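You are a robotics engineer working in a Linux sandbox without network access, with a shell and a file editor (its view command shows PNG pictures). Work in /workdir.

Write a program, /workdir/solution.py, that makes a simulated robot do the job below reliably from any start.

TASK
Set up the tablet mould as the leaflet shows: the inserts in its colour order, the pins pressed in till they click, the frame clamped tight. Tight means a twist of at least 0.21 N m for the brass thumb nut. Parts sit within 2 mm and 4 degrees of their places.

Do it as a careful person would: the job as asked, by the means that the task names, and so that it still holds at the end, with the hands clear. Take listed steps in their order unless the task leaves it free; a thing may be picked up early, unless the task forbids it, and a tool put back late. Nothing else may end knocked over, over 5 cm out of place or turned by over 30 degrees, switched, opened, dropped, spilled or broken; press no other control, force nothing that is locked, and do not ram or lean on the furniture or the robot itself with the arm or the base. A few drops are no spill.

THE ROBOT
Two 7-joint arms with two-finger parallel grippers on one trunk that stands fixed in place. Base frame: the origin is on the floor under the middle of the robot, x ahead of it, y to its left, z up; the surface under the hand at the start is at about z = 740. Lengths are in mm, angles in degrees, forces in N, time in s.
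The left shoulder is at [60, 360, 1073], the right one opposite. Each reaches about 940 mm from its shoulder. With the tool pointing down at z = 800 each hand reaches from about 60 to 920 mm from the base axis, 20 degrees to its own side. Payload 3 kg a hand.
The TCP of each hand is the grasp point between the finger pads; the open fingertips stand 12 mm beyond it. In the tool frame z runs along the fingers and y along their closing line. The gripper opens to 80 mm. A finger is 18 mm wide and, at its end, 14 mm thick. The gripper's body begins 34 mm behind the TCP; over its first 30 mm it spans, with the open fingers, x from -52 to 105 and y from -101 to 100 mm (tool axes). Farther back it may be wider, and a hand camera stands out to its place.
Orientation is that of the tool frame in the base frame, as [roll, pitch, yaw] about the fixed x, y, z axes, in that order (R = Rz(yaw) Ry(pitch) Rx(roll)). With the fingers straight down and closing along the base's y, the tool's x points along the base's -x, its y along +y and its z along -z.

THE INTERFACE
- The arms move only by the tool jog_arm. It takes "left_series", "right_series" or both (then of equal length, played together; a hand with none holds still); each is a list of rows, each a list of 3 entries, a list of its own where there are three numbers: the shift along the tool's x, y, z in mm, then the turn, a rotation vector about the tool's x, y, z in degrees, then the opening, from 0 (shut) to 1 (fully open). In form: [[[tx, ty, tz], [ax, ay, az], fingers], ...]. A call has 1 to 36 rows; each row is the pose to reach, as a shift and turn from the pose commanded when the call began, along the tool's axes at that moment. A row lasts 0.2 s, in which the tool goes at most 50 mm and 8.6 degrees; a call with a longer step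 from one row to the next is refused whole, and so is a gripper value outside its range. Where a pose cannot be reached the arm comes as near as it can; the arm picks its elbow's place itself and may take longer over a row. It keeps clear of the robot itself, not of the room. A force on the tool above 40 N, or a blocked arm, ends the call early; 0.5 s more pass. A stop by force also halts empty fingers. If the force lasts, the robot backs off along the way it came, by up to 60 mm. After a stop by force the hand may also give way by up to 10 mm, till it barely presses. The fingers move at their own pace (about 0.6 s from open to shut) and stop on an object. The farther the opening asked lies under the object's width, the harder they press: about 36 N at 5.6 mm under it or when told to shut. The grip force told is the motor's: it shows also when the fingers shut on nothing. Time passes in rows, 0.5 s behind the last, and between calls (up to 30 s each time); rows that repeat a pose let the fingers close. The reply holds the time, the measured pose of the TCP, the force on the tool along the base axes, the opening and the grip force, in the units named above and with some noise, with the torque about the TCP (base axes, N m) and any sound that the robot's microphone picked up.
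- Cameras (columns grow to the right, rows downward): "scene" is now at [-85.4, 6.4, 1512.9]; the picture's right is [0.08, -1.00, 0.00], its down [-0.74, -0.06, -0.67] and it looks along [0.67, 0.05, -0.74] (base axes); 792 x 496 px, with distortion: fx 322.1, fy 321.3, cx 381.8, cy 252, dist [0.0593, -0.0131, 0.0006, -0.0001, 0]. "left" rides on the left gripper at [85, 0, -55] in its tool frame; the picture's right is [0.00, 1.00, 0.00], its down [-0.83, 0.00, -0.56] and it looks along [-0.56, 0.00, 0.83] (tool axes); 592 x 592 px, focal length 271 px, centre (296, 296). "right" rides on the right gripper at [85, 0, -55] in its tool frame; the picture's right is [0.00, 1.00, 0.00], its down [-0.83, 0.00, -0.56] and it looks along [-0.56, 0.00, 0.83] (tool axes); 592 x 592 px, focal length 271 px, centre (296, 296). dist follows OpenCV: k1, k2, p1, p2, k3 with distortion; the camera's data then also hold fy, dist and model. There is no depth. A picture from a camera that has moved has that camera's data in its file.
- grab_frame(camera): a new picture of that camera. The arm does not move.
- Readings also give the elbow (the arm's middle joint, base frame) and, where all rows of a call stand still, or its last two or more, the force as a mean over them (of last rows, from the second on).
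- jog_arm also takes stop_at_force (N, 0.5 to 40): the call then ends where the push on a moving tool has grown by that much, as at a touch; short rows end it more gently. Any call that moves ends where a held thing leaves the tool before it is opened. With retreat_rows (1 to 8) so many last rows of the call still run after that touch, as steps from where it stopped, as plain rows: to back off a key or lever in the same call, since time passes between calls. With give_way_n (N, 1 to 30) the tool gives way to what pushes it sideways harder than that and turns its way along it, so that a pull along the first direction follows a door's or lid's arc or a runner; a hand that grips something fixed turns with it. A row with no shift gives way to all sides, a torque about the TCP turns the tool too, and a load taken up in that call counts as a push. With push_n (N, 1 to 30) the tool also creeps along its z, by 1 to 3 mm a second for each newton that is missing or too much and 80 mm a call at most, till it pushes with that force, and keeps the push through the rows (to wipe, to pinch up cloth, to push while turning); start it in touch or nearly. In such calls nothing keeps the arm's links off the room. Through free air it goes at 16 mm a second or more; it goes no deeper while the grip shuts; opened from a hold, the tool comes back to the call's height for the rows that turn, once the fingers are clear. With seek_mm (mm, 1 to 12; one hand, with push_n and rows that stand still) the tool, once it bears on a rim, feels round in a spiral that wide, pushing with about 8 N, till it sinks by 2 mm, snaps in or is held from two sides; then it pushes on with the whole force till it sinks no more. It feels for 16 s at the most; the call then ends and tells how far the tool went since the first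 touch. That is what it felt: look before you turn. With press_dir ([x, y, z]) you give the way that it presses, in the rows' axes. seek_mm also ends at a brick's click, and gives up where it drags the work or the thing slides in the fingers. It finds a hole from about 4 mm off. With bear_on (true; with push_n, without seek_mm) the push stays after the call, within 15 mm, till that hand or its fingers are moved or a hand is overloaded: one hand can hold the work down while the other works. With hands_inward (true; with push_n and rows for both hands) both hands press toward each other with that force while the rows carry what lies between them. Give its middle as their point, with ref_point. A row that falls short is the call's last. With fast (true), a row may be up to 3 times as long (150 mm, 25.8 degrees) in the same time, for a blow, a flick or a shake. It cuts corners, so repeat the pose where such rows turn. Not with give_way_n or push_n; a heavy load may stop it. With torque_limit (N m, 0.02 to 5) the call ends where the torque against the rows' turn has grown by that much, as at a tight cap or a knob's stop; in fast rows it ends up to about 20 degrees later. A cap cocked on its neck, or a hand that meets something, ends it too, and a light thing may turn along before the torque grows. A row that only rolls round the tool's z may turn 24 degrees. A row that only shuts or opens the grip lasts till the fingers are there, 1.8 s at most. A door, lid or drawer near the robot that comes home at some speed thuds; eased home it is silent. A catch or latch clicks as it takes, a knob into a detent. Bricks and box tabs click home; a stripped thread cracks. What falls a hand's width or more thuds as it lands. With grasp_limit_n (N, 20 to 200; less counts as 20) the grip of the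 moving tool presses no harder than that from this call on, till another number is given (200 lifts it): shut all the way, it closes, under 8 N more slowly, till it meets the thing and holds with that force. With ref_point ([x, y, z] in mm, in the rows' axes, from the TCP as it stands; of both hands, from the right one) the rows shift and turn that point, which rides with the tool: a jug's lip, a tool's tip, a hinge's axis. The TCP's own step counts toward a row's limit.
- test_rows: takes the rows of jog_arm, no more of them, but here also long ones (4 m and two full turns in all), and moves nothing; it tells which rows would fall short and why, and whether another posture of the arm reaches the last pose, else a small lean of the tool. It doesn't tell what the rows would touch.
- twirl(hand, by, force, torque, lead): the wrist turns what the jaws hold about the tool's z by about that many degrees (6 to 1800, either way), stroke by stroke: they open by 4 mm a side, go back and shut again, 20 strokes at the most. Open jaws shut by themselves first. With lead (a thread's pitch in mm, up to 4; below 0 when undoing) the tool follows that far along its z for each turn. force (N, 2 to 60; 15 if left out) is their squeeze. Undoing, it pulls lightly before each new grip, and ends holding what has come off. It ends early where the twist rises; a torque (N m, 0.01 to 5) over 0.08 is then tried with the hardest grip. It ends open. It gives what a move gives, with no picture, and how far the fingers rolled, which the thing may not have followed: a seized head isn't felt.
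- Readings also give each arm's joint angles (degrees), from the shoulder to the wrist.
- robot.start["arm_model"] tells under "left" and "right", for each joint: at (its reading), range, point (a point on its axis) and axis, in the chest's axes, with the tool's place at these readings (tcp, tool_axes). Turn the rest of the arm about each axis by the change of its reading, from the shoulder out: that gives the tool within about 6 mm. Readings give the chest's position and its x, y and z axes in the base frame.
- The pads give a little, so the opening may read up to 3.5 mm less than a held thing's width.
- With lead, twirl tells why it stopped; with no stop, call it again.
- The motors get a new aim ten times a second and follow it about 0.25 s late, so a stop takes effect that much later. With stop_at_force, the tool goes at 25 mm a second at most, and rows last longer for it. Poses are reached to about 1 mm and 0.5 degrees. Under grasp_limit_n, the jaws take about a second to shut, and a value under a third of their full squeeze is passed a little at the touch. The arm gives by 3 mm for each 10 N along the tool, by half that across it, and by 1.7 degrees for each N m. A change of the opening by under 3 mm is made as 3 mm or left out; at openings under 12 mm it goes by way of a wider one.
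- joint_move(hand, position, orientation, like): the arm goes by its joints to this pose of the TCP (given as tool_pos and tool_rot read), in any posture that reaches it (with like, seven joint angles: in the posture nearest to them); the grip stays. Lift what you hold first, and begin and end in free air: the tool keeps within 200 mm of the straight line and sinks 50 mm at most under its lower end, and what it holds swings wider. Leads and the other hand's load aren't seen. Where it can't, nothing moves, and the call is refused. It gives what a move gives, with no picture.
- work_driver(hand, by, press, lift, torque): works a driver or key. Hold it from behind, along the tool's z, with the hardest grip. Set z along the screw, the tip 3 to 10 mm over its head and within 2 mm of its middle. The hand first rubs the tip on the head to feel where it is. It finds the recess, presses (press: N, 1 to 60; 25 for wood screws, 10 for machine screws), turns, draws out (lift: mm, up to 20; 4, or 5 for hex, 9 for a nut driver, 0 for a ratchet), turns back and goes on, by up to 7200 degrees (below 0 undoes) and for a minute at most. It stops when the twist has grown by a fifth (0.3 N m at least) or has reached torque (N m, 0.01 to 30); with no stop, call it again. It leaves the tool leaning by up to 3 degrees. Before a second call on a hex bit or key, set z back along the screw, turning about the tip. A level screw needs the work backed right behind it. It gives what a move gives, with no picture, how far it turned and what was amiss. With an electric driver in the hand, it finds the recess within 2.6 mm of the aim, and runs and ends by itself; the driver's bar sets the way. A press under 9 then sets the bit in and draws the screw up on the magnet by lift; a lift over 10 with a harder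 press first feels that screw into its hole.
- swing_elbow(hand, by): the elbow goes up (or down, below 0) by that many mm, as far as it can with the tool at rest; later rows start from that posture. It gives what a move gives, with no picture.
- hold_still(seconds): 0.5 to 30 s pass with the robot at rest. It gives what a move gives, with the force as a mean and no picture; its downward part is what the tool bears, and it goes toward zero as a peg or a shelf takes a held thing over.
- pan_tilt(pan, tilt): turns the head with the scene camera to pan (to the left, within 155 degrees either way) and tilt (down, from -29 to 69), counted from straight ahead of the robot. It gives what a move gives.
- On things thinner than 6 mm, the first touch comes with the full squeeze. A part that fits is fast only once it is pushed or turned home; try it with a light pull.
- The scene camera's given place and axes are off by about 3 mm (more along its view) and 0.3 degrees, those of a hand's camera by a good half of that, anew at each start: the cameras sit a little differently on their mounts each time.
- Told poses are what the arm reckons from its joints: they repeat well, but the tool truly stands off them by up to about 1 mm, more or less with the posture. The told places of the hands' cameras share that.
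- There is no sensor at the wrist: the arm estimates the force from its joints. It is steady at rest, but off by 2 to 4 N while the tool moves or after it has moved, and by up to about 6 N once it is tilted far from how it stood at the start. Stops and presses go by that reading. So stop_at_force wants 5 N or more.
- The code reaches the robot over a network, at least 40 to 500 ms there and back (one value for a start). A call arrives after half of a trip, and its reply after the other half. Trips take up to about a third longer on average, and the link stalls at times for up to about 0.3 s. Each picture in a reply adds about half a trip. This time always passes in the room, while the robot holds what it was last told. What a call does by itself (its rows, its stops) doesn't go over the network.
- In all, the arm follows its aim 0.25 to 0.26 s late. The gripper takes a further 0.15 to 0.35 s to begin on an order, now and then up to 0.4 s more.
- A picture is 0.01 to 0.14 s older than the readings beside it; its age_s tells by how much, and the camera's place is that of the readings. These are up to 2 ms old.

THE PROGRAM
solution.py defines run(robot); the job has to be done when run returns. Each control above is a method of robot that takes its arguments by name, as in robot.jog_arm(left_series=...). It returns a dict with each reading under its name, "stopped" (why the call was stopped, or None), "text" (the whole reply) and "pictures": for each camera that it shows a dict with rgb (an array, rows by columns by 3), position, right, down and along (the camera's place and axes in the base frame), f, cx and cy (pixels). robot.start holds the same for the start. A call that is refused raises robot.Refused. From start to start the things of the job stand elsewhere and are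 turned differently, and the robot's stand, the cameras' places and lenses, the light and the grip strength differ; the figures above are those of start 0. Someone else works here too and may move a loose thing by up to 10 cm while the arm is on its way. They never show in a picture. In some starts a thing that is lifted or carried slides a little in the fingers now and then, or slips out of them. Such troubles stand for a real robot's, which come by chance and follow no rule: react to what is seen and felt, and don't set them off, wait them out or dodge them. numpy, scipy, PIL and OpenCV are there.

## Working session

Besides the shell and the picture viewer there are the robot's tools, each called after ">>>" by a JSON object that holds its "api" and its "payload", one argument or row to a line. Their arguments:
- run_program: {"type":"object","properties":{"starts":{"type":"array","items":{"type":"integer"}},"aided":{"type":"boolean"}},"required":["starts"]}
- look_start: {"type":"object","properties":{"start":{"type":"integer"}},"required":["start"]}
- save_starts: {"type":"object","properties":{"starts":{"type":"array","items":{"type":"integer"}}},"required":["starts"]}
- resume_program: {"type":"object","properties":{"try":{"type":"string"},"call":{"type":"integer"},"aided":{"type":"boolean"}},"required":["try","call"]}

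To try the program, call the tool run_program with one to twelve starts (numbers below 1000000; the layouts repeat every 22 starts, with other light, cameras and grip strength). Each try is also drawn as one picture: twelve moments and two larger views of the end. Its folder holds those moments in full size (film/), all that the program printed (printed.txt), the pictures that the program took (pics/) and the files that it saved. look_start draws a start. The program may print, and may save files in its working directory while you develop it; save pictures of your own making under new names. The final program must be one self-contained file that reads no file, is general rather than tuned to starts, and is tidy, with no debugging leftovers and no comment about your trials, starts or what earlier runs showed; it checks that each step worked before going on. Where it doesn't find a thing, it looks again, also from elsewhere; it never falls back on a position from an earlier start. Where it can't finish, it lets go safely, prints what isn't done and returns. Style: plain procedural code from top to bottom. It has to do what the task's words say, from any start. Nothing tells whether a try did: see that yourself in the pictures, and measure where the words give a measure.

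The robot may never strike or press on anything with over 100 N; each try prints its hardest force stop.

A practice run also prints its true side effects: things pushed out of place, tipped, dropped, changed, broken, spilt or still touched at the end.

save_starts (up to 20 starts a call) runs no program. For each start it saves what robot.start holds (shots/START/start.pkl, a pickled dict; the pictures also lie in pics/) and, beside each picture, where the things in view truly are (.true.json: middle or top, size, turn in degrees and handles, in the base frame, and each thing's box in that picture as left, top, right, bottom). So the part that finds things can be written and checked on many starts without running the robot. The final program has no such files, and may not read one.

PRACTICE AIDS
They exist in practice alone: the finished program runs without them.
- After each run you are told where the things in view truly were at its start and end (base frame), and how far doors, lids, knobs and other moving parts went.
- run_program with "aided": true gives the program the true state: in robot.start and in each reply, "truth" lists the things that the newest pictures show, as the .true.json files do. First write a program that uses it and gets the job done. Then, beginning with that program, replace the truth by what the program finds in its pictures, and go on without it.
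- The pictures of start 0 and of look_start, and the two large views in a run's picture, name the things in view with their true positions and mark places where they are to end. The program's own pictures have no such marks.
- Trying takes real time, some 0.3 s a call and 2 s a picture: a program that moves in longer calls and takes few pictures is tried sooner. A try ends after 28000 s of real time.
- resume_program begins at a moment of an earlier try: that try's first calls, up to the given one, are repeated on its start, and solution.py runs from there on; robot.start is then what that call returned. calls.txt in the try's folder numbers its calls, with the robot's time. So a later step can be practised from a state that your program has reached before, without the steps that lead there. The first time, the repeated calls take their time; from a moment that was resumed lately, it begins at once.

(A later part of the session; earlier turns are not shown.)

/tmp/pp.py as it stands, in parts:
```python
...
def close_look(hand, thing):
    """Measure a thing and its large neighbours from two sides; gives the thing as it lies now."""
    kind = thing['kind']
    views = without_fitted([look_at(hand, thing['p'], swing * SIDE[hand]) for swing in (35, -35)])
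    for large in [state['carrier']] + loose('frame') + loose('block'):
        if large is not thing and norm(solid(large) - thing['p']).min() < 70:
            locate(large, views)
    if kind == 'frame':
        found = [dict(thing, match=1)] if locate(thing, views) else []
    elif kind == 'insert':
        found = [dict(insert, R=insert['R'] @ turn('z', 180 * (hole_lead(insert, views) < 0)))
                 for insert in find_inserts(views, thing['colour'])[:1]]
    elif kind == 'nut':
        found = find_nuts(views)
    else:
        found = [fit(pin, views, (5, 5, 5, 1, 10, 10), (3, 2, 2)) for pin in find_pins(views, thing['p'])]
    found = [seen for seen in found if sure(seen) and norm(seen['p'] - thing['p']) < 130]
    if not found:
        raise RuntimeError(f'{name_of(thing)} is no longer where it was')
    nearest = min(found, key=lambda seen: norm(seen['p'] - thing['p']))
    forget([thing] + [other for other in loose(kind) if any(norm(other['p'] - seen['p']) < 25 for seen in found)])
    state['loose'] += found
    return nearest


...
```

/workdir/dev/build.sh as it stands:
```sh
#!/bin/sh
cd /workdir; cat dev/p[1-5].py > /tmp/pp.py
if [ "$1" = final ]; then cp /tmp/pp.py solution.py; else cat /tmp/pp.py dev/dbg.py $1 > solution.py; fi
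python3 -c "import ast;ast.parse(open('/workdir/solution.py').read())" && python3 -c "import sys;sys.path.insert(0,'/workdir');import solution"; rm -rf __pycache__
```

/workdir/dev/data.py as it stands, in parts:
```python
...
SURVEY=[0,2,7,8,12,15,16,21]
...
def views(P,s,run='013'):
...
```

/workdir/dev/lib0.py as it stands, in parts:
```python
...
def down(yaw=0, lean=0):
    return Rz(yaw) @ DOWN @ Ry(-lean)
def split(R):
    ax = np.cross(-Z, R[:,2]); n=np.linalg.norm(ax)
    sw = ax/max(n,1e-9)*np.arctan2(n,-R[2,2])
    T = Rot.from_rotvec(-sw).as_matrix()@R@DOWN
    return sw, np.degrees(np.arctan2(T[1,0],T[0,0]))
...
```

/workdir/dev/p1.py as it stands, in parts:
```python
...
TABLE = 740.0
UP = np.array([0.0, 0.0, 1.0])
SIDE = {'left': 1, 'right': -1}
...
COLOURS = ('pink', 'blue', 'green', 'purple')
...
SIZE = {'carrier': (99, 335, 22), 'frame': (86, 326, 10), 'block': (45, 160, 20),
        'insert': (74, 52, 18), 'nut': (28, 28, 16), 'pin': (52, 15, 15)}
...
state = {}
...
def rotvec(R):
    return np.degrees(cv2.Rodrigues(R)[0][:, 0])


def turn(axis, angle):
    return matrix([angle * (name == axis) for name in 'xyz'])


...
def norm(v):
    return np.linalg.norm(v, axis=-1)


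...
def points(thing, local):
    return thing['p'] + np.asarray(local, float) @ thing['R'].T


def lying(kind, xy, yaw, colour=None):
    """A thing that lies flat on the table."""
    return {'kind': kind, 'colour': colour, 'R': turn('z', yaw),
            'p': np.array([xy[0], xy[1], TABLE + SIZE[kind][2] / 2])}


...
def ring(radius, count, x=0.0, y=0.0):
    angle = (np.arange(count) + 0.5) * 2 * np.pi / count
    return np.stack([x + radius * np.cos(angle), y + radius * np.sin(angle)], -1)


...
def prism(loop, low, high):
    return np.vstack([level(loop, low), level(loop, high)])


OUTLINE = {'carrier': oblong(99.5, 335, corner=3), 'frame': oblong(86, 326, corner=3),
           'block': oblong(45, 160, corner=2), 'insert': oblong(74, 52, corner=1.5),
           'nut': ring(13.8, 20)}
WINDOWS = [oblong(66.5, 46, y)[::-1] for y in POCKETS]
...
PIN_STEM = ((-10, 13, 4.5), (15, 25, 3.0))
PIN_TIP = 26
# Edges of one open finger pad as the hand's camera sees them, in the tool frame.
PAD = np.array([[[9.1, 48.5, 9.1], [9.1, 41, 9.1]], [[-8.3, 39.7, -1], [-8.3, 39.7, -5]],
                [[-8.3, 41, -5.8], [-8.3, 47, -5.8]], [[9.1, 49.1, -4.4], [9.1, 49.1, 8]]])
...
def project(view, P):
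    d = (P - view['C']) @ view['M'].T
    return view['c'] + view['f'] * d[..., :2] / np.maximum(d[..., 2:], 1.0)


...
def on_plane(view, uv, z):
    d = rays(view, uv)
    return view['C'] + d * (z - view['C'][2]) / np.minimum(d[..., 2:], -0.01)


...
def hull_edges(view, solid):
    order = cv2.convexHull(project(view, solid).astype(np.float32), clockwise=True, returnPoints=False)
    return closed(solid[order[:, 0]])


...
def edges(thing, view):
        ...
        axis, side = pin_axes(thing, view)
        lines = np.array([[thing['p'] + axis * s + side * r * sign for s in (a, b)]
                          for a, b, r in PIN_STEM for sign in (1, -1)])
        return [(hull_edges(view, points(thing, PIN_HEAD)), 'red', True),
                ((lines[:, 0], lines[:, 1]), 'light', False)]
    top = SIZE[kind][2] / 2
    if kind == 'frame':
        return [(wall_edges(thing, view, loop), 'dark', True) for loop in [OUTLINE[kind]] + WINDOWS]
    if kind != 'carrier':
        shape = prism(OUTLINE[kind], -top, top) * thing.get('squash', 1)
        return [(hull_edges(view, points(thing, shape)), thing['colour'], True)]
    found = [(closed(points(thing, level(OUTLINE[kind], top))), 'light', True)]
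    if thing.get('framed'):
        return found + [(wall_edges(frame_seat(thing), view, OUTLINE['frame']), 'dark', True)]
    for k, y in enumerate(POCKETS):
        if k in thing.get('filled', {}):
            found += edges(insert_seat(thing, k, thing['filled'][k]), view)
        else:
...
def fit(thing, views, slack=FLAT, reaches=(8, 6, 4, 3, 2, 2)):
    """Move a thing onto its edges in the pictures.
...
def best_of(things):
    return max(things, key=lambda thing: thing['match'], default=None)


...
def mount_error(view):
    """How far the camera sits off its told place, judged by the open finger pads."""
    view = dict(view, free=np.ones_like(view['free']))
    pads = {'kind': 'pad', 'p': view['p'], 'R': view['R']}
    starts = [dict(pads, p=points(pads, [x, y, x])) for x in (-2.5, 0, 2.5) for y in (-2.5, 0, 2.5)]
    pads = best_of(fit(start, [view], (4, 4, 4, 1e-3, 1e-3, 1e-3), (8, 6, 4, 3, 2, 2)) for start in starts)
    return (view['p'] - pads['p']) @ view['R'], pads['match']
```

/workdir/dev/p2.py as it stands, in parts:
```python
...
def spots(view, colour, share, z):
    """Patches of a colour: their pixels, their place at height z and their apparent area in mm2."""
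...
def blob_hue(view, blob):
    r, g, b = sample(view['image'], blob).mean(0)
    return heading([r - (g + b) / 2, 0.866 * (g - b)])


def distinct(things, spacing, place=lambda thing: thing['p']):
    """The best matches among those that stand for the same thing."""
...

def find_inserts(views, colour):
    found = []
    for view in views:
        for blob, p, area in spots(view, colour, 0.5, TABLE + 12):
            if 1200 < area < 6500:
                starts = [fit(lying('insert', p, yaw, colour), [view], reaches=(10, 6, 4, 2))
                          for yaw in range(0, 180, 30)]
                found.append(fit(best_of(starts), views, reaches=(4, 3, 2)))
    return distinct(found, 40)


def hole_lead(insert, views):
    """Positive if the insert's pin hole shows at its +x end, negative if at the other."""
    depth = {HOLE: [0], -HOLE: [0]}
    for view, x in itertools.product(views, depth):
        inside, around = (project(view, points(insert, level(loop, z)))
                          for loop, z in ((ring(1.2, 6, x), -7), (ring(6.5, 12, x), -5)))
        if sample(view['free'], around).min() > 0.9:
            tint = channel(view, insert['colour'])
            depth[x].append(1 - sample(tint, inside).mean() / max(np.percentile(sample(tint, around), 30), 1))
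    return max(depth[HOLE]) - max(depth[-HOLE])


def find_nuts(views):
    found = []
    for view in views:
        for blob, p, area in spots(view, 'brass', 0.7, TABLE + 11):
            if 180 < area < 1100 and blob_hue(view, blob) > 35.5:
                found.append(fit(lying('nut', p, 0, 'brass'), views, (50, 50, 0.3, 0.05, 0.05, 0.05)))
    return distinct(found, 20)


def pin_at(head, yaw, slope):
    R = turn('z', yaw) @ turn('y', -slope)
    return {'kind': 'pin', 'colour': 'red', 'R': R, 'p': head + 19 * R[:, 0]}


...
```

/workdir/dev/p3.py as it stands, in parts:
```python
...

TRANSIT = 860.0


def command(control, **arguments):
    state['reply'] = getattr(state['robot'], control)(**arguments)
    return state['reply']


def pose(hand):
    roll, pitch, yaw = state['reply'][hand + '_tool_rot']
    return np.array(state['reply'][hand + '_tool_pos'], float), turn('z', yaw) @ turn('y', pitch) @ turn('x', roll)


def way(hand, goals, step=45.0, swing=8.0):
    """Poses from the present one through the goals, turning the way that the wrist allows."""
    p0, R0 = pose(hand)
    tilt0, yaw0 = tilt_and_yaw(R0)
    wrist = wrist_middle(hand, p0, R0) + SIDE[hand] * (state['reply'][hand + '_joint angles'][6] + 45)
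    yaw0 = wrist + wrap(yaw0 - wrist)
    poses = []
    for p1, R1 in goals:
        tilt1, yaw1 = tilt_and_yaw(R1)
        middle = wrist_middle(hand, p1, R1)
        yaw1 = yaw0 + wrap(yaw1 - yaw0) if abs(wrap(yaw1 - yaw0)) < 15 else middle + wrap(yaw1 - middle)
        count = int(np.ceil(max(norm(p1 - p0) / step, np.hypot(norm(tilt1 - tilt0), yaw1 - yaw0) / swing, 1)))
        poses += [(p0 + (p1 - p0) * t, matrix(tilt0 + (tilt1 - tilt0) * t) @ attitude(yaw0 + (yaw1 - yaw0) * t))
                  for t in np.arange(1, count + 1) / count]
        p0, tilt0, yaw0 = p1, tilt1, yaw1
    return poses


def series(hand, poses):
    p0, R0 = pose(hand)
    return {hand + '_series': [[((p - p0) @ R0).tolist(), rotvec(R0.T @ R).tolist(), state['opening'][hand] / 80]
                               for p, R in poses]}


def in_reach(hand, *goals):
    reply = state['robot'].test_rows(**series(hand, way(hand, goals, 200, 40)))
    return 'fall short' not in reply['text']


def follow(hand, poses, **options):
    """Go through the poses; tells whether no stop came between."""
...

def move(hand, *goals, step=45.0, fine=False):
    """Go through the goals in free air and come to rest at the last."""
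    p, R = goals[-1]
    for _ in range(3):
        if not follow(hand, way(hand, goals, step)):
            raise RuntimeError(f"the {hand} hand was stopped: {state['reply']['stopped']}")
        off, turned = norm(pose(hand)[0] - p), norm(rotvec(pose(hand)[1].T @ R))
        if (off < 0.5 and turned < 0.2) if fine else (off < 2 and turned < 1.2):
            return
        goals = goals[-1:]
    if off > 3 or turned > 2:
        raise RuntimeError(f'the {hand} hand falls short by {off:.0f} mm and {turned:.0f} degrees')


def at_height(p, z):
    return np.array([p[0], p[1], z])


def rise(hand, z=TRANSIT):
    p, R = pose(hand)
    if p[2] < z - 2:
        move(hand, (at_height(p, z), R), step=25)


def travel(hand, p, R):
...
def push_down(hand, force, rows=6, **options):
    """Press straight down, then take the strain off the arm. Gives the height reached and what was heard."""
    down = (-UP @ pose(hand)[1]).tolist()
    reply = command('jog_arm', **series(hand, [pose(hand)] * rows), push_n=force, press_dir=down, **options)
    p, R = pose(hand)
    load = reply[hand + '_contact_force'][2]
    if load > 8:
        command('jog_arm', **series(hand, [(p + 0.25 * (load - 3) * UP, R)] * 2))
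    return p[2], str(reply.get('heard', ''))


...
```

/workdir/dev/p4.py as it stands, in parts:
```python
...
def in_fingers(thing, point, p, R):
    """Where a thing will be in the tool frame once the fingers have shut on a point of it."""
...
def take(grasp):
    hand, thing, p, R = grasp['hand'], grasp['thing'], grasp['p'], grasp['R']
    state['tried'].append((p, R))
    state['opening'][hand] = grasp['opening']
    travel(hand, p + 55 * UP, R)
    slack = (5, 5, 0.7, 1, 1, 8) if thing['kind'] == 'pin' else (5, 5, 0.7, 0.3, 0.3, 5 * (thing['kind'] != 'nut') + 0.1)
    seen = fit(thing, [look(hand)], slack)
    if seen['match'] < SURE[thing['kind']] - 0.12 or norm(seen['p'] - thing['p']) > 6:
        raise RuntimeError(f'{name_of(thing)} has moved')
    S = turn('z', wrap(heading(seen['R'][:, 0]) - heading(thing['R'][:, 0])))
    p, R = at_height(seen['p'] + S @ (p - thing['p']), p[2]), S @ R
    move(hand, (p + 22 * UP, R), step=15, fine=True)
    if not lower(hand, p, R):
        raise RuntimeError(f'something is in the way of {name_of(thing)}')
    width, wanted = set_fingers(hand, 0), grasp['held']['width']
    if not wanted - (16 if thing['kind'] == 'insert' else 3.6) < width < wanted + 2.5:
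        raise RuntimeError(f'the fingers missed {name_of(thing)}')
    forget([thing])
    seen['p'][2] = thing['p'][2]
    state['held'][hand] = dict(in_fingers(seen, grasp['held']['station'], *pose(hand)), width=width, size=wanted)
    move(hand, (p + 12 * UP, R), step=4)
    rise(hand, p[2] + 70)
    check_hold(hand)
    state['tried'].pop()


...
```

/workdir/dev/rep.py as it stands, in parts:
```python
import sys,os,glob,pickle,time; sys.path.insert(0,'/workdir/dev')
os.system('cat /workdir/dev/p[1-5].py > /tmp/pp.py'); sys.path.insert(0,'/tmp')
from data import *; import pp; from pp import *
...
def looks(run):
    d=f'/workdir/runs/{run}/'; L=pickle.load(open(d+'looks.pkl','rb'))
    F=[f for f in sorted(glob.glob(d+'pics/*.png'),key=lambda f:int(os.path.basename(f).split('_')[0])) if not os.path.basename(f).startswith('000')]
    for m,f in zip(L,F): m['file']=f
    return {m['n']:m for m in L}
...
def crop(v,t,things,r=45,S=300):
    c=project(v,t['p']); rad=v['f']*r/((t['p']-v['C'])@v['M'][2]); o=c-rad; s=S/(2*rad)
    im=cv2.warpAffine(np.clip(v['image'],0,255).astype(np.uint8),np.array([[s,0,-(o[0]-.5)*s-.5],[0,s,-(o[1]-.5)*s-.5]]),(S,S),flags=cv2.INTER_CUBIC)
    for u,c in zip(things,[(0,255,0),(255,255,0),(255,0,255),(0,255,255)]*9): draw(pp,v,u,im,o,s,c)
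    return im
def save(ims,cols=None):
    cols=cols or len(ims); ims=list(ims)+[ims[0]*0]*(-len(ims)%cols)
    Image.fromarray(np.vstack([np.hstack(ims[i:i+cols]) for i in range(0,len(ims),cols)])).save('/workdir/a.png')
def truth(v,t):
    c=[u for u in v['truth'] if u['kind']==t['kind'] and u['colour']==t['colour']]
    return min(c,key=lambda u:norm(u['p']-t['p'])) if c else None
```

>>> {"api": "run_program", "payload": {
  "starts": [0],
  "aided": true
}}

```text
start 0: the program ran to its end; ended at 234 s after 150 calls; force stops 0; side effects: none; picture: runs/015_start0/film.png
truly, at the start (base frame, mm): aluminium mould carrier middle [674.0, 8.0, 767.0], turned -90.0 degrees; arched mould insert middle [687.0, 247.0, 749.0], turned 22.0 degrees; pointed mould insert middle [536.0, 347.0, 749.0], turned 179.0 degrees; oval mould insert middle [593.0, 233.0, 749.0], turned -86.0 degrees; oblong mould insert middle [740.0, 347.0, 749.0], turned -116.0 degrees; clamp frame middle [565.0, -5.0, 745.0], turned -90.0 degrees; core pin middle [488.0, 34.0, 746.0], turned 17.0 degrees; core pin middle [836.0, -213.0, 746.0], turned 60.0 degrees; core pin middle [685.0, -368.0, 746.0], turned -90.0 degrees; core pin middle [509.0, -49.0, 751.0], turned -161.0 degrees; brass thumb nut middle [755.0, -269.0, 748.0], turned 48.0 degrees; brass thumb nut middle [780.0, -98.0, 748.0], turned 117.0 degrees; pin block middle [570.0, -285.0, 750.0], turned -90.0 degrees; wax macaron middle [580.0, -445.0, 750.0], turned -90.0 degrees; tablet mould leaflet middle [929.0, 45.0, 873.0], turned -84.0 degrees; wax heart middle [681.0, -450.0, 749.0], turned -78.0 degrees
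truly, at the end (base frame, mm): aluminium mould carrier middle [674.0, 8.0, 767.0], turned -90.0 degrees; arched mould insert middle [687.0, 247.0, 749.0], turned 22.0 degrees; pointed mould insert middle [536.0, 347.0, 749.0], turned 179.0 degrees; oval mould insert middle [593.0, 233.0, 749.0], turned -86.0 degrees; oblong mould insert middle [740.0, 347.0, 749.0], turned -116.0 degrees; clamp frame middle [565.0, -5.0, 745.0], turned -90.0 degrees; core pin middle [488.0, 34.0, 746.0], turned 17.0 degrees; core pin middle [836.0, -213.0, 746.0], turned 60.0 degrees; core pin middle [685.0, -368.0, 746.0], turned -90.0 degrees; core pin middle [509.0, -49.0, 751.0], turned -161.0 degrees; brass thumb nut middle [755.0, -269.0, 748.0], turned 48.0 degrees; brass thumb nut middle [780.0, -98.0, 748.0], turned 117.0 degrees; tablet mould leaflet middle [929.0, 45.0, 873.0], turned -84.0 degrees; pin block middle [570.0, -285.0, 750.0], turned -90.0 degrees; wax macaron middle [580.0, -445.0, 750.0], turned -90.0 degrees; wax heart middle [681.0, -450.0, 749.0], turned -78.0 degrees
zero rms [0.05, 0.15, 0.16, 0.0, 0.05, 0.0] sum [0.1, 0.3, 0.2, -0.0, -0.1, 0.0]
0.3 1 1 rms [0.23, 0.21, 0.36, 0.0, 0.0, 0.0] sum [-0.7, 0.4, 0.5, 0.0, 0.0, 0.0]
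0.3 1 6 rms [0.22, 0.1, 0.19, 0.0, 0.0, 0.0] sum [-0.1, 0.0, -0.1, 0.0, 0.0, 0.0]
0.3 6 1 rms [0.23, 0.15, 0.13, 0.0, 0.0, 0.0] sum [0.5, -0.2, -0.5, 0.0, 0.0, 0.0]
0.7 1 1 rms [0.33, 0.52, 0.41, 0.0, 0.0, 0.0] sum [-0.1, 0.4, 0.5, 0.0, 0.0, 0.0]
0.7 1 6 rms [0.35, 0.32, 0.46, 0.0, 0.0, 0.0] sum [-0.0, 0.2, -0.1, 0.0, 0.0, 0.0]
0.7 6 1 rms [0.44, 0.42, 0.31, 0.0, 0.0, 0.0] sum [0.0, -0.5, -0.3, 0.0, 0.0, 0.0]
1.5 1 1 rms [0.43, 0.55, 0.39, 0.0, 0.0, 0.0] sum [0.4, 0.5, 0.6, 0.0, 0.0, 0.0]
1.5 1 6 rms [0.4, 0.29, 0.45, 0.0, 0.0, 0.0] sum [-0.7, -0.2, -0.3, 0.0, 0.0, 0.0]
1.5 6 1 rms [0.28, 0.3, 0.42, 0.0, 0.0, 0.0] sum [-0.1, 0.2, -0.3, 0.0, 0.0, 0.0]
4 1 1 rms [0.5, 0.37, 0.28, 0.0, 0.0, 0.0] sum [0.2, -0.3, 0.4, 0.0, 0.0, 0.0]
4 1 6 rms [0.36, 0.38, 0.4, 0.0, 0.0, 0.0] sum [0.7, -0.0, -0.1, 0.0, 0.0, 0.0]
4 6 1 rms [0.27, 0.48, 0.38, 0.0, 0.0, 0.0] sum [-0.3, 0.3, 0.5, 0.0, 0.0, 0.0]
20 1 1 rms [0.36, 0.41, 0.23, 0.0, 0.05, 0.0] sum [-0.2, -0.3, -0.5, 0.0, 0.0, 0.0]
20 1 6 rms [0.2, 0.25, 0.33, 0.0, 0.0, 0.05] sum [0.4, 0.2, 0.2, -0.0, 0.0, 0.0]
20 6 1 rms [0.32, 0.29, 0.23, 0.0, 0.0, 0.0] sum [-0.6, -0.3, -0.1, 0.0, 0.0, 0.0]
yaw0.3 rms [0.0, 0.0, 0.04, 0.0, 0.0, 0.25] sum [0.0, 0.0, -0.1, 0.0, -0.0, 0.5]
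yaw1 rms [0.0, 0.07, 0.06, 0.0, 0.0, 0.27] sum [0.0, 0.3, -0.2, -0.0, 0.0, -0.3]
[[-0.2, -0.3, 0.1], [0.3, 0.3, 0.2], [-0.1, -0.2, 0.0], [0.1, -0.2, 0.2], [0.2, 0.0, -0.5], [-0.1, 0.3, 0.0]]
[[0.0, 0.1, 0.2], [0.0, 0.0, -0.4], [0.1, 0.0, -0.1], [0.1, -0.6, -0.1], [-0.1, 0.0, 0.2], [0.1, 0.0, -0.3]]
time_s: 234.0
left_tool_pos: [660.6, 149.5, 807.5]
left_tool_rot: [-179.8, 7.0, -179.7]
left_contact_force: [0.4, -0.4, 2.0]
left_ft_torque: [-0.07, 0.24, 0.05]
left_gripper_width: 80.0
left_finger_force: 0.0
left_joint angles: [15.6, 35.4, 3.6, 112.2, -9.5, 26.0, 27.1]
left_elbow: [299.2, 288.1, 1283.0]
right_tool_pos: [602.3, -135.9, 994.9]
right_tool_rot: [-180.0, 0.0, 179.9]
right_contact_force: [-0.1, -1.7, 0.1]
right_ft_torque: [0.22, -0.08, -0.02]
right_gripper_width: 80.0
right_finger_force: 0.0
right_joint angles: [18.7, 11.2, 3.9, 115.8, -1.0, 53.0, 23.2]
right_elbow: [193.0, -309.0, 1367.2]
left joints allow a turn about the tool's z of: [270.0, -130.0]
chest position: [-0.1, 0.1,
```

```bash
cd /workdir; python3 - <<'E'
def sub(f,*pairs):
    s=open(f).read()
    for a,b in pairs:
        assert s.count(a)==1,(f,a,s.count(a))
        s=s.replace(a,b)
    open(f,'w').write(s)
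open('/tmp/sub.py','w').write('''def sub(f,*pairs):
    f='/workdir/dev/'+f; s=open(f).read()
    for a,b in pairs:
        assert s.count(a)==1,(f,a,s.count(a))
        s=s.replace(a,b)
    open(f,'w').write(s)
def between(f,a,b,new):
    f='/workdir/dev/'+f; s=open(f).read(); i=s.index(a); j=s.index(b,i) if b else len(s)
    open(f,'w').write(s[:i]+new+s[j:])
''')
exec(open('/tmp/sub.py').read())
between('p3.py','def series','def in_reach','''def series(hand, poses):
    """Rows for these poses, in whole steps of the arm's resolution: 1 mm and half a degree."""
    p0, R0 = pose(hand)
    return {hand + '_series': [[(np.round(p - p0) @ R0).tolist(), (np.round(2 * rotvec(R @ R0.T)) / 2 @ R0).tolist(),
                                state['opening'][hand] / 80] for p, R in poses]}


''')
between('p3.py','def move','def at_height','''def move(hand, *goals, step=45.0, within=3.0):
    """Go through the goals in free air and come to rest at the last."""
    p, R = goals[-1]
    for _ in range(3):
        if not follow(hand, way(hand, goals, step)):
            raise RuntimeError(f"the {hand} hand was stopped: {state['reply']['stopped']}")
        miss = max(abs(pose(hand)[0] - p).max(), 2 * abs(rotvec(R @ pose(hand)[1].T)).max())
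        if miss < within:
            return
        goals = goals[-1:]
    if miss > 3:
        raise RuntimeError(f'the {hand} hand falls short')


''')
sub('p3.py',('step=45.0, swing=8.0','step=45.0, swing=7.5'),
('move(hand, (at_height(p, z), R), step=25)','move(hand, (at_height(p, z), R), step=25, within=12)'),
('''    """Press straight down, then take the strain off the arm. Gives the height reached and what was heard."""''','''    """Press straight down. Gives the height reached and what was heard."""'''),
('''    p, R = pose(hand)
    load = reply[hand + '_contact_force'][2]
    if load > 8:
        command('jog_arm', **series(hand, [(p + 0.25 * (load - 3) * UP, R)] * 2))
    return p[2], str''','''    return pose(hand)[0][2], str'''),
('TRANSIT = 860.0\n','TRANSIT = 860.0\nEXACT = 0.62\n'))
for f in('p4.py','p5.py'):
    s=open('/workdir/dev/'+f).read().replace('fine=True','within=EXACT'); open('/workdir/dev/'+f,'w').write(s)
sub('p4.py',("""    state['held'][hand] = dict(in_fingers(seen, grasp['held']['station'], *pose(hand)), width=width, size=wanted)
""","""    held = state['held'][hand] = dict(in_fingers(seen, grasp['held']['station'], *pose(hand)), width=width, size=wanted)
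    if thing['kind'] == 'insert':
        held['squash'] = np.where(abs(held['R'][1]) > 0.7, width / wanted, 1)
"""))
between('p2.py','def find_inserts','def hole_lead','''def come_to_rest(thing, views, rises):
    """Fit a thing seen in the first view: flat on the table or, if that is clearly better, on top of something."""
    yaws = range(0, 180, 30) if thing['kind'] == 'insert' else (0,)
    found = []
    for rise in (0,) + rises:
        p = on_plane(views[0], project(views[0], thing['p']), thing['p'][2] + rise)
        start = best_of(fit(dict(thing, p=p, R=turn('z', yaw)), views[:1], reaches=(10, 6, 4, 2)) for yaw in yaws)
        if not found:
            found.append(fit(start, views, reaches=(4, 3, 2)))
            if found[0]['match'] > 0.85:
                break
        found.append(fit(start, views, (8, 8, 8, 12, 12, 12), (8, 6, 6, 4, 3, 2)))
    best = best_of(found)
    raised = norm(best['R'][:2, 2]) > 0.06 or best['p'][2] > thing['p'][2] + 4
    return best if raised and best['match'] > found[0]['match'] + 0.1 else found[0]


def find_inserts(views, colour):
    found = []
    for view in views:
        for blob, p, area in spots(view, colour, 0.5, TABLE + 12):
            if 1200 < area < 9000:
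                others = [other for other in views if other is not view]
                found.append(come_to_rest(lying('insert', p, 0, colour), [view] + others, (11, 22, 33)))
    return distinct(found, 40)


''')
between('p2.py','def find_nuts','def pin_at','''def find_nuts(views):
    found = []
    for view in views:
        for blob, p, area in spots(view, 'brass', 0.7, TABLE + 11):
            if 180 < area < 1500 and blob_hue(view, blob) > 35.5:
                others = [other for other in views if other is not view]
                found.append(come_to_rest(lying('nut', p, 0, 'brass'), [view] + others, (10, 21, 32, 42)))
    return distinct(found, 20)


''')
E
cat > /tmp/t2.py <<'E'
exec(open('/workdir/dev/rep.py').read())
def recal(L):
    state['mount']={}; mo={}
    for h in SIDE:
        es=[]
        for m in [m for m in L.values() if m['cam']==h and m['opening']>79][:3]:
            m=dict(m,state=dict(m['state'],mount={})); es.append(mount_error(view(m))[0])
        mo[h]=np.median(es,0)
    for m in L.values(): m['state']['mount']=mo
def e(t,vs):
    T=[truth(v,t) for v in vs if truth(v,t)]; T=min(T,key=lambda u:norm(u['p']-t['p'])) if T else None
    return '%s %s %.2f tilt %.0f '%(t['colour'],t['p'],t['match'],np.degrees(np.arccos(t['R'][2,2])))+('err %s tilt %s'%(t['p']-T['p'],T['tilt']) if T else '')
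for r in (0,3,17,19):
    L=looks(f'014_start{r}'); recal(L)
    for tag,k in (('overview',4),('close_look',2)):
        ms=[m for m in L.values() if tag in m['callers']][-k:]; vs=[view(m) for m in ms]; t0=time.time()
        print(r,tag,[e(t,vs) for c in COLOURS for t in find_inserts(vs,c) if t['match']>.3 and (t['p'][2]>752 or tag=='overview' and t['match']<.8)],[e(t,vs) for t in find_nuts(vs)],'%.1f'%(time.time()-t0))
E
python3 /tmp/t2.py
```

```text
0 overview ['pink [674.9 111.  763.4] 0.83 tilt 3 err [0.9 1.  0.4] tilt 0', 'blue [668.6  42.7 765. ] 0.84 tilt 6 err [ 0.6  0.7 -1. ] tilt 5'] ['brass [ 754.8 -268.6  748. ] 0.79 tilt 0 err [-0.2  0.4 -0. ] tilt 0', 'brass [781.1 -97.4 748. ] 0.75 tilt 0 err [ 1.1  0.6 -0. ] tilt 0'] 1.8
0 close_look ['pink [673.6 110.2 763.7] 0.87 tilt 1 err [-0.4  0.2  0.7] tilt 0', 'blue [668.6  42.4 764.9] 0.88 tilt 5 err [ 0.6  0.4 -1.1] tilt 5'] ['brass [782.1 -98.9 748.2] 0.85 tilt 16 err [ 2.1 -0.9  0.2] tilt 0'] 0.8
3 overview ['pink [676.8 138.4 768. ] 0.91 tilt 5 err [-1.2  0.4  2. ] tilt 5'] ['brass [ 797.2 -180.9  751.4] 0.92 tilt 12 err [-0.8  2.1  3.4] tilt 0', 'brass [ 687.9 -200.5  751.4] 0.91 tilt 15 err [-0.1  1.5  3.4] tilt 0'] 1.3
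3 close_look ['pink [678.6 138.1 765.5] 0.91 tilt 4 err [ 0.6  0.1 -0.5] tilt 5'] [] 0.5
17 overview ['pink [635.1 146.1 766.8] 0.89 tilt 5 err [-0.9 -0.9  0.8] tilt 5'] ['brass [ 709.3 -170.1  751. ] 0.94 tilt 16 err [ 0.3 -0.1  3. ] tilt 0', 'brass [ 826.8 -257.   750.5] 0.94 tilt 12 err [ 0.8 -0.   2.5] tilt 0'] 1.4
17 close_look ['pink [635.9 145.8 766.3] 0.93 tilt 6 err [-0.1 -1.2  0.3] tilt 5'] [] 0.5
19 overview ['pink [642.  197.4 764.1] 0.80 tilt 4 err [2.  0.4 1.1] tilt 0', 'blue [638.2 129.3 765.6] 0.85 tilt 5 err [ 1.2 -0.7 -0.4] tilt 5'] ['brass [ 782.3 -106.5  748. ] 0.80 tilt 0 err [ 4.3 -1.5 -0. ] tilt 0', 'brass [748.1   2.7 748. ] 0.71 tilt 0 err [2.1 0.7 0. ] tilt 0'] 1.7
19 close_look ['pink [639.5 195.9 765.1] 0.87 tilt 4 err [-0.5 -1.1  2.1] tilt 0', 'blue [637.3 129.3 765.9] 0.89 tilt 5 err [ 0.3 -0.7 -0.1] tilt 5'] ['brass [ 780.7 -109.2  748.5] 0.86 tilt 10 err [ 2.7 -4.2  0.5] tilt 0', 'brass [747.6   0.7 748.9] 0.84 tilt 16 err [ 1.6 -1.3  0.9] tilt 0'] 0.8
```

```bash
cd /workdir; cat > /tmp/t2.py <<'E'
exec(open('/workdir/dev/rep.py').read())
ims=[]; D=[]
for s in SURVEY:
    vs=views(pp,s); n=0
    for v in vs:
        for t in v['truth']:
            if t['kind']=='nut' and norm(t['p']-v['C'])<230:
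                f=fit(t,[v],(5,5,.01,.01,.01,.01))
                if f['match']>.5:
                    D.append((v,f))
                    if n<1: ims.append(crop(v,f,[f],24,260)); n+=1
save(ims,4)
for r in (13,13.4,13.8,14.2):
    for h in (14,15,16,17):
        pp.OUTLINE['nut']=ring(r,20); pp.SIZE['nut']=(28,28,h)
        F=[fit(dict(f,p=at_height(f['p'],756-h/2)),[v],(5,5,.01,.01,.01,.01)) for v,f in D]
        print(r,h,'%.2f'%np.mean([f['match'] for f in F]),np.mean([(f['p']-truth(v,f)['p'])@v['R'] for f,(v,_) in zip(F,D)],0),end=' | ')
    print()
E
python3 /tmp/t2.py
```

```text
13 14 0.87 [-0.7 -0.2 -1. ] | 13 15 0.85 [-0.8 -0.2 -0.5] | 13 16 0.80 [-0.7 -0.2 -0. ] | 13 17 0.76 [-0.7 -0.2  0.5] | 
13.4 14 0.86 [-0.5 -0.2 -1. ] | 13.4 15 0.80 [-0.4 -0.2 -0.5] | 13.4 16 0.74 [-0.4 -0.2 -0. ] | 13.4 17 0.71 [-0.3 -0.2  0.5] | 
13.8 14 0.76 [-0.2 -0.1 -1. ] | 13.8 15 0.70 [-0.  -0.2 -0.5] | 13.8 16 0.66 [ 0.  -0.2 -0. ] | 13.8 17 0.64 [ 0.  -0.2  0.5] | 
14.2 14 0.64 [ 0.3 -0.1 -1. ] | 14.2 15 0.60 [ 0.3 -0.1 -0.5] | 14.2 16 0.59 [ 0.4 -0.2  0. ] | 14.2 17 0.58 [ 0.4 -0.1  0.5] | 
```

View /workdir/a.png

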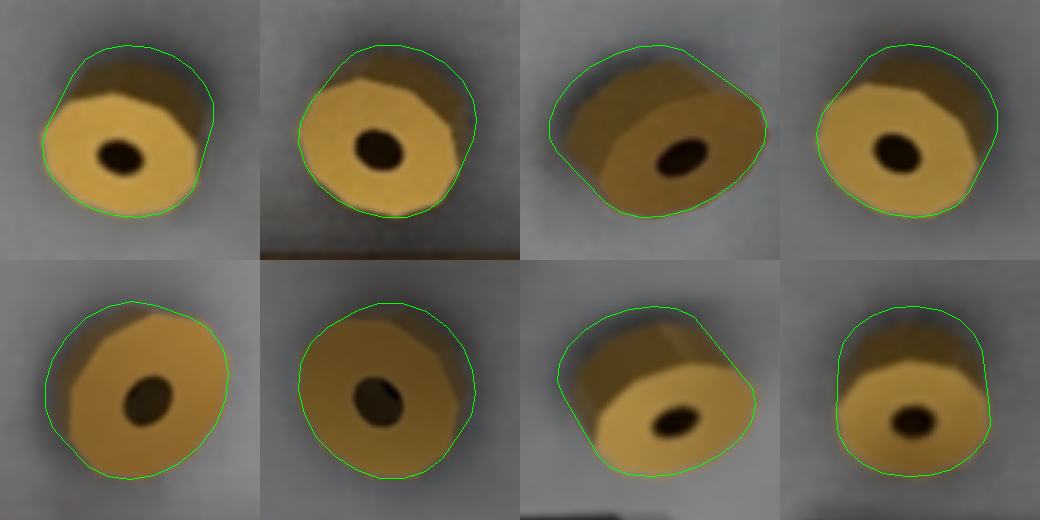

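```bash
cd /workdir; python3 - <<'E'
exec(open('/tmp/sub.py').read())
sub('p1.py',("""    if kind != 'carrier':
""","""    if kind == 'nut':
        return [(hull_edges(view, points(thing, prism(OUTLINE[kind], NUT_COLLAR - top, top))), 'brass', True)]
    if kind != 'carrier':
"""),("ring(13.8, 20)","ring(13.6, 20)"),("PIN_TIP = 26\n","PIN_TIP = 26\nNUT_COLLAR = 4\n"))
sub('p2.py',("""    yaws = range(0, 180, 30) if thing['kind'] == 'insert' else (0,)
""","""    yaws, tilt = (range(0, 180, 30), 12) if thing['kind'] == 'insert' else ((0,), 1)
"""),("(8, 8, 8, 12, 12, 12)","(8, 8, 8, tilt, tilt, tilt)"),("best['p'][2] > thing['p'][2] + 4","best['p'][2] > thing['p'][2] + 6"))
E
cat > /tmp/t3.py <<'E'
exec(open('/tmp/t2.py').read().split('save(ims')[0])
for r in (13.2,13.6,14):
    for h in (3,4,5):
        pp.OUTLINE['nut']=ring(r,20); pp.NUT_COLLAR=h
        F=[fit(f,[v],(5,5,.01,.01,.01,.01)) for v,f in D]
        print(r,h,'%.2f'%np.mean([f['match'] for f in F]),np.mean([(f['p']-truth(v,f)['p'])@v['R'] for f,(v,_) in zip(F,D)],0),end=' | ')
    print()
E
python3 /tmp/t3.py; dev/build.sh
```

```text
13.2 3 0.88 [-0.5 -0.2 -0. ] | 13.2 4 0.88 [-0.3 -0.2 -0. ] | 13.2 5 0.86 [-0.2 -0.2 -0. ] | 
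13.6 3 0.87 [-0.4 -0.1 -0. ] | 13.6 4 0.88 [-0.3 -0.2 -0. ] | 13.6 5 0.88 [-0.1 -0.2 -0. ] | 
14 3 0.77 [-0.2 -0.1 -0. ] | 14 4 0.84 [-0.1 -0.1 -0. ] | 14 5 0.86 [ 0.  -0.2 -0. ] | 
```

>>> {"api": "run_program", "payload": {
  "starts": [0,3,17,19],
  "aided": true
}}

```text
start 0: the program ran to its end; ended at 662 s after 443 calls; force stops 0; side effects: none; picture: runs/016_start0/film.png
truly, at the start (base frame, mm): aluminium mould carrier middle [674.0, 8.0, 767.0], turned -90.0 degrees; arched mould insert middle [687.0, 247.0, 749.0], turned 22.0 degrees; pointed mould insert middle [536.0, 347.0, 749.0], turned 179.0 degrees; oval mould insert middle [593.0, 233.0, 749.0], turned -86.0 degrees; oblong mould insert middle [740.0, 347.0, 749.0], turned -116.0 degrees; clamp frame middle [565.0, -5.0, 745.0], turned -90.0 degrees; core pin middle [488.0, 34.0, 746.0], turned 17.0 degrees; core pin middle [836.0, -213.0, 746.0], turned 60.0 degrees; core pin middle [685.0, -368.0, 746.0], turned -90.0 degrees; core pin middle [509.0, -49.0, 751.0], turned -161.0 degrees; brass thumb nut middle [755.0, -269.0, 748.0], turned 48.0 degrees; brass thumb nut middle [780.0, -98.0, 748.0], turned 117.0 degrees; pin block middle [570.0, -285.0, 750.0], turned -90.0 degrees; wax macaron middle [580.0, -445.0, 750.0], turned -90.0 degrees; tablet mould leaflet middle [929.0, 45.0, 873.0], turned -84.0 degrees; wax heart middle [681.0, -450.0, 749.0], turned -78.0 degrees
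truly, at the end (base frame, mm): aluminium mould carrier middle [674.0, 8.0, 767.0], turned -90.0 degrees; arched mould insert middle [674.0, 110.0, 763.0], turned -90.0 degrees; pointed mould insert middle [674.0, 42.0, 763.0], turned -90.0 degrees; oval mould insert middle [674.0, -26.0, 763.0], turned -90.0 degrees; oblong mould insert middle [674.0, -95.0, 763.0], turned -90.0 degrees; clamp frame middle [673.0, 8.0, 777.0], turned -90.0 degrees; core pin middle [692.0, -94.0, 773.0], turned 149.0 degrees; core pin middle [692.0, 42.0, 772.0], turned -30.0 degrees; core pin middle [692.0, 110.0, 772.0], turned -62.0 degrees; core pin middle [692.0, -26.0, 772.0], turned -129.0 degrees; brass thumb nut middle [680.0, 259.0, 748.0], turned 112.0 degrees; brass thumb nut middle [780.0, -98.0, 748.0], turned 117.0 degrees; pink gift box right front ear middle [554.0, -568.0, 741.0], turned to -0.0 degrees (shut 90.0, open 0.0); wax macaron middle [580.0, -445.0, 750.0], turned -90.0 degrees; pink gift box right side middle [554.0, -648.0, 741.0], turned to 0.0 degrees (shut 90.0, open 0.0); pink gift box inner wall middle [650.0, -524.0, 741.0], turned to 0.0 degrees (shut 90.0, open 0.0)
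truly, parts that move: pink gift box right front ear turns from 90 (shut) to 0 (open) degrees: -0 at the start, -0 to -0 on the way, -0 at the end; pink gift box right side turns from 90 (shut) to 0 (open) degrees: 0 at the start, 0 to 0 on the way, 0 at the end; pink gift box inner wall turns from 90 (shut) to 0 (open) degrees: 0 at the start, 0 to 0 on the way, 0 at the end
Trouble: the carrier is no longer where it was
Trouble: the carrier is no longer where it was
Trouble: the carrier is not to be seen
Trouble: the carrier is not to be seen
Trouble: the carrier is not to be seen
Trouble: the carrier is not to be seen
Not done: the nuts
t 662.1 calls 443 pics 117

start 3: the program ran to its end; ended at 760 s after 474 calls; force stops 1, the hardest at 40 N; side effects: none; picture: runs/016_start3/film.png
truly, at the start (base frame, mm): aluminium mould carrier middle [686.0, 37.0, 767.0], turned -88.0 degrees; arched mould insert middle [682.0, 326.0, 749.0], turned -79.0 degrees; pointed mould insert middle [596.0, 415.0, 749.0], turned 97.0 degrees; oval mould insert middle [545.0, 320.0, 749.0], turned 104.0 degrees; oblong mould insert middle [771.0, 363.0, 749.0], turned 2.0 degrees; clamp frame middle [550.0, 48.0, 745.0], turned -92.0 degrees; core pin middle [807.0, -370.0, 746.0], turned 144.0 degrees; core pin middle [730.0, -286.0, 746.0], turned -173.0 degrees; core pin middle [618.0, -181.0, 746.0], turned 163.0 degrees; core pin middle [745.0, -199.0, 746.0], turned 68.0 degrees; brass thumb nut middle [798.0, -183.0, 748.0], turned -154.0 degrees; brass thumb nut middle [688.0, -202.0, 748.0], turned -139.0 degrees; pin block middle [570.0, -235.0, 750.0], turned -90.0 degrees; wax macaron middle [580.0, -395.0, 750.0], turned -90.0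 degrees; wax heart middle [681.0, -400.0, 749.0], turned -78.0 degrees; pink gift box inner wall middle [650.0, -474.0, 741.0], turned to 0.0 degrees (shut 90.0, open 0.0)
truly, at the end (base frame, mm): aluminium mould carrier middle [686.0, 37.0, 767.0], turned -88.0 degrees; arched mould insert middle [682.0, 139.0, 763.0], turned -88.0 degrees; pointed mould insert middle [685.0, 71.0, 763.0], turned -88.0 degrees; oval mould insert middle [688.0, 3.0, 763.0], turned -88.0 degrees; oblong mould insert middle [691.0, -65.0, 763.0], turned -88.0 degrees; clamp frame middle [550.0, 48.0, 745.0], turned -92.0 degrees; core pin middle [706.0, 3.0, 772.0], turned -49.0 degrees; core pin middle [703.0, 71.0, 772.0], turned -46.0 degrees; core pin middle [700.0, 307.0, 746.0], turned 22.0 degrees; core pin middle [700.0, 139.0, 772.0], turned -42.0 degrees; brass thumb nut middle [798.0, -183.0, 748.0], turned -154.0 degrees; brass thumb nut middle [688.0, -202.0, 748.0], turned -139.0 degrees; pink gift box right front ear middle [554.0, -518.0, 741.0], turned to -0.0 degrees (shut 90.0, open 0.0); pink gift box right side middle [554.0, -598.0, 741.0], turned to 0.0 degrees (shut 90.0, open 0.0); wax macaron middle [580.0, -395.0, 750.0], turned -90.0 degrees; pink gift box right back ear middle [554.0, -676.0, 741.0], turned to 0.0 degrees (shut 90.0, open 0.0)
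truly, parts that move: pink gift box inner wall turns from 90 (shut) to 0 (open) degrees: 0 at the start, 0 to 0 on the way, 0 at the end; pink gift box right front ear turns from 90 (shut) to 0 (open) degrees: -0 at the start, -0 to -0 on the way, -0 at the end; pink gift box right side turns from 90 (shut) to 0 (open) degrees: 0 at the start, 0 to 0 on the way, 0 at the end; pink gift box right back ear turns from 90 (shut) to 0 (open) degrees: 0 at the start, 0 to 0 on the way, 0 at the end; pink gift box wall top turns from 90 (shut) to 0 (open) degrees: -0 at the start, -0 to -0 on the way, -0 at the end; pink gift box left front ear turns from 90 (shut) to 0 (open) degrees: -0 at the start, -0 to -0 on the way, -0 at the end; pink gift box front wall turns from 90 (shut) to 0 (open) degrees: -0 at the start, -0 to -0 on the way, -0 at the end
Trouble: the blue insert has moved
Trouble: the left hand falls short
Trouble: the left hand falls short
Trouble: the carrier is no longer where it was
Trouble: the carrier is no longer where it was
Trouble: the carrier is no longer where it was
Trouble: the carrier is no longer where it was
Not done: the pins, the frame, the nuts
t 760.0 calls 474 pics 127

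start 17: the program ran to its end; ended at 823 s after 451 calls; force stops 0; side effects: none; picture: runs/016_start17/film.png
truly, at the start (base frame, mm): aluminium mould carrier middle [640.0, 45.0, 767.0], turned -90.0 degrees; arched mould insert middle [512.0, 323.0, 749.0], turned -80.0 degrees; pointed mould insert middle [698.0, 298.0, 749.0], turned -157.0 degrees; oval mould insert middle [682.0, 406.0, 749.0], turned -38.0 degrees; oblong mould insert middle [573.0, 432.0, 749.0], turned 156.0 degrees; clamp frame middle [522.0, 80.0, 745.0], turned -92.0 degrees; core pin middle [653.0, -219.0, 746.0], turned -116.0 degrees; core pin middle [588.0, -311.0, 746.0], turned -170.0 degrees; core pin middle [457.0, -8.0, 746.0], turned -161.0 degrees; core pin middle [721.0, -90.0, 746.0], turned 171.0 degrees; brass thumb nut middle [709.0, -170.0, 748.0], turned 14.0 degrees; brass thumb nut middle [826.0, -257.0, 748.0], turned 124.0 degrees; pin block middle [520.0, -235.0, 750.0], turned -90.0 degrees; wax macaron middle [530.0, -395.0, 750.0], turned -90.0 degrees; wax heart middle [631.0, -400.0, 749.0], turned -78.0 degrees; pink gift box inner wall middle [600.0, -474.0, 741.0], turned to 0.0 degrees (shut 90.0, open 0.0)
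truly, at the end (base frame, mm): aluminium mould carrier middle [640.0, 45.0, 767.0], turned -90.0 degrees; arched mould insert middle [640.0, 147.0, 763.0], turned -90.0 degrees; pointed mould insert middle [640.0, 80.0, 763.0], turned -90.0 degrees; oval mould insert middle [640.0, 12.0, 763.0], turned -90.0 degrees; oblong mould insert middle [640.0, -56.0, 763.0], turned -90.0 degrees; clamp frame middle [639.0, 46.0, 777.0], turned -90.0 degrees; core pin middle [658.0, 147.0, 772.0], turned -50.0 degrees; core pin middle [658.0, 11.0, 772.0], turned -27.0 degrees; core pin middle [658.0, -57.0, 772.0], turned 80.0 degrees; core pin middle [658.0, 79.0, 772.0], turned -70.0 degrees; brass thumb nut middle [530.0, -70.0, 748.0], turned 5.0 degrees; brass thumb nut middle [826.0, -257.0, 748.0], turned 124.0 degrees; pink gift box right front ear middle [504.0, -518.0, 741.0], turned to -0.0 degrees (shut 90.0, open 0.0); pink gift box right side middle [504.0, -598.0, 741.0], turned to 0.0 degrees (shut 90.0, open 0.0); wax macaron middle [530.0, -395.0, 750.0], turned -90.0 degrees; pink gift box wall top middle [600.0, -497.0, 741.0], turned to -0.0 degrees (shut 90.0, open 0.0)
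truly, parts that move: pink gift box inner wall turns from 90 (shut) to 0 (open) degrees: 0 at the start, 0 to 0 on the way, 0 at the end; pink gift box right front ear turns from 90 (shut) to 0 (open) degrees: -0 at the start, -0 to -0 on the way, -0 at the end; pink gift box right side turns from 90 (shut) to 0 (open) degrees: 0 at the start, 0 to 0 on the way, 0 at the end; pink gift box wall top turns from 90 (shut) to 0 (open) degrees: -0 at the start, -0 to -0 on the way, -0 at the end
Trouble: no useful grip on the brass nut was found
Trouble: the carrier is not to be seen
Trouble: the carrier is not to be seen
Trouble: the carrier is not to be seen
Trouble: the carrier is not to be seen
Not done: the nuts
t 822.9 calls 451 pics 113

start 19: the program ran to its end; ended at 783 s after 446 calls; force stops 0; side effects: none; picture: runs/016_start19/film.png
truly, at the start (base frame, mm): aluminium mould carrier middle [640.0, 95.0, 767.0], turned -90.0 degrees; arched mould insert middle [728.0, 355.0, 749.0], turned 132.0 degrees; pointed mould insert middle [494.0, 451.0, 749.0], turned -176.0 degrees; oval mould insert middle [595.0, 389.0, 749.0], turned 106.0 degrees; oblong mould insert middle [784.0, 454.0, 749.0], turned -110.0 degrees; clamp frame middle [526.0, 100.0, 745.0], turned -91.0 degrees; core pin middle [724.0, -182.0, 746.0], turned -93.0 degrees; core pin middle [728.0, 198.0, 746.0], turned 71.0 degrees; core pin middle [653.0, -134.0, 746.0], turned 88.0 degrees; core pin middle [597.0, -236.0, 746.0], turned -118.0 degrees; brass thumb nut middle [778.0, -105.0, 748.0], turned 116.0 degrees; brass thumb nut middle [746.0, 2.0, 748.0], turned 102.0 degrees; pin block middle [520.0, -185.0, 750.0], turned -90.0 degrees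; wax macaron middle [530.0, -345.0, 750.0], turned -90.0 degrees; wax heart middle [631.0, -350.0, 749.0], turned -78.0 degrees; pink gift box inner wall middle [600.0, -424.0, 741.0], turned to 0.0 degrees (shut 90.0, open 0.0)
truly, at the end (base frame, mm): aluminium mould carrier middle [640.0, 95.0, 767.0], turned -90.0 degrees; arched mould insert middle [640.0, 197.0, 763.0], turned -90.0 degrees; pointed mould insert middle [640.0, 129.0, 763.0], turned -90.0 degrees; oval mould insert middle [640.0, 61.0, 763.0], turned -91.0 degrees; oblong mould insert middle [640.0, -7.0, 763.0], turned -90.0 degrees; clamp frame middle [640.0, 95.0, 777.0], turned -90.0 degrees; core pin middle [658.0, 60.0, 772.0], turned -57.0 degrees; core pin middle [658.0, -7.0, 772.0], turned 34.0 degrees; core pin middle [658.0, 129.0, 772.0], turned -55.0 degrees; core pin middle [658.0, 197.0, 772.0], turned -57.0 degrees; brass thumb nut middle [650.0, 351.0, 748.0], turned 171.0 degrees; brass thumb nut middle [746.0, 2.0, 748.0], turned 102.0 degrees; pink gift box right front ear middle [504.0, -468.0, 741.0], turned to -0.0 degrees (shut 90.0, open 0.0); pink gift box right side middle [504.0, -548.0, 741.0], turned to 0.0 degrees (shut 90.0, open 0.0); pink gift box right back ear middle [504.0, -626.0, 741.0], turned to 0.0 degrees (shut 90.0, open 0.0); wax macaron middle [530.0, -345.0, 750.0], turned -90.0 degrees
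truly, parts that move: pink gift box inner wall turns from 90 (shut) to 0 (open) degrees: 0 at the start, 0 to 0 on the way, 0 at the end; pink gift box right front ear turns from 90 (shut) to 0 (open) degrees: -0 at the start, -0 to -0 on the way, -0 at the end; pink gift box wall top turns from 90 (shut) to 0 (open) degrees: -0 at the start, -0 to -0 on the way, -0 at the end; pink gift box right side turns from 90 (shut) to 0 (open) degrees: 0 at the start, 0 to 0 on the way, 0 at the end; pink gift box right back ear turns from 90 (shut) to 0 (open) degrees: 0 at the start, 0 to 0 on the way, 0 at the end
Trouble: the left hand was stopped: stopped in row 3 (left hand): the held thing left the tool; the commanded pose is now the measured one
Trouble: the left hand was stopped: stopped in row 4 (left hand): the held thing left the tool; the commanded pose is now the measured one
Trouble: the carrier is no longer where it was
Trouble: the carrier is not to be seen
Trouble: the carrier is not to be seen
Trouble: the carrier is not to be seen
Trouble: the carrier is not to be seen
Not done: the nuts
t 782.9 calls 446 pics 117
```

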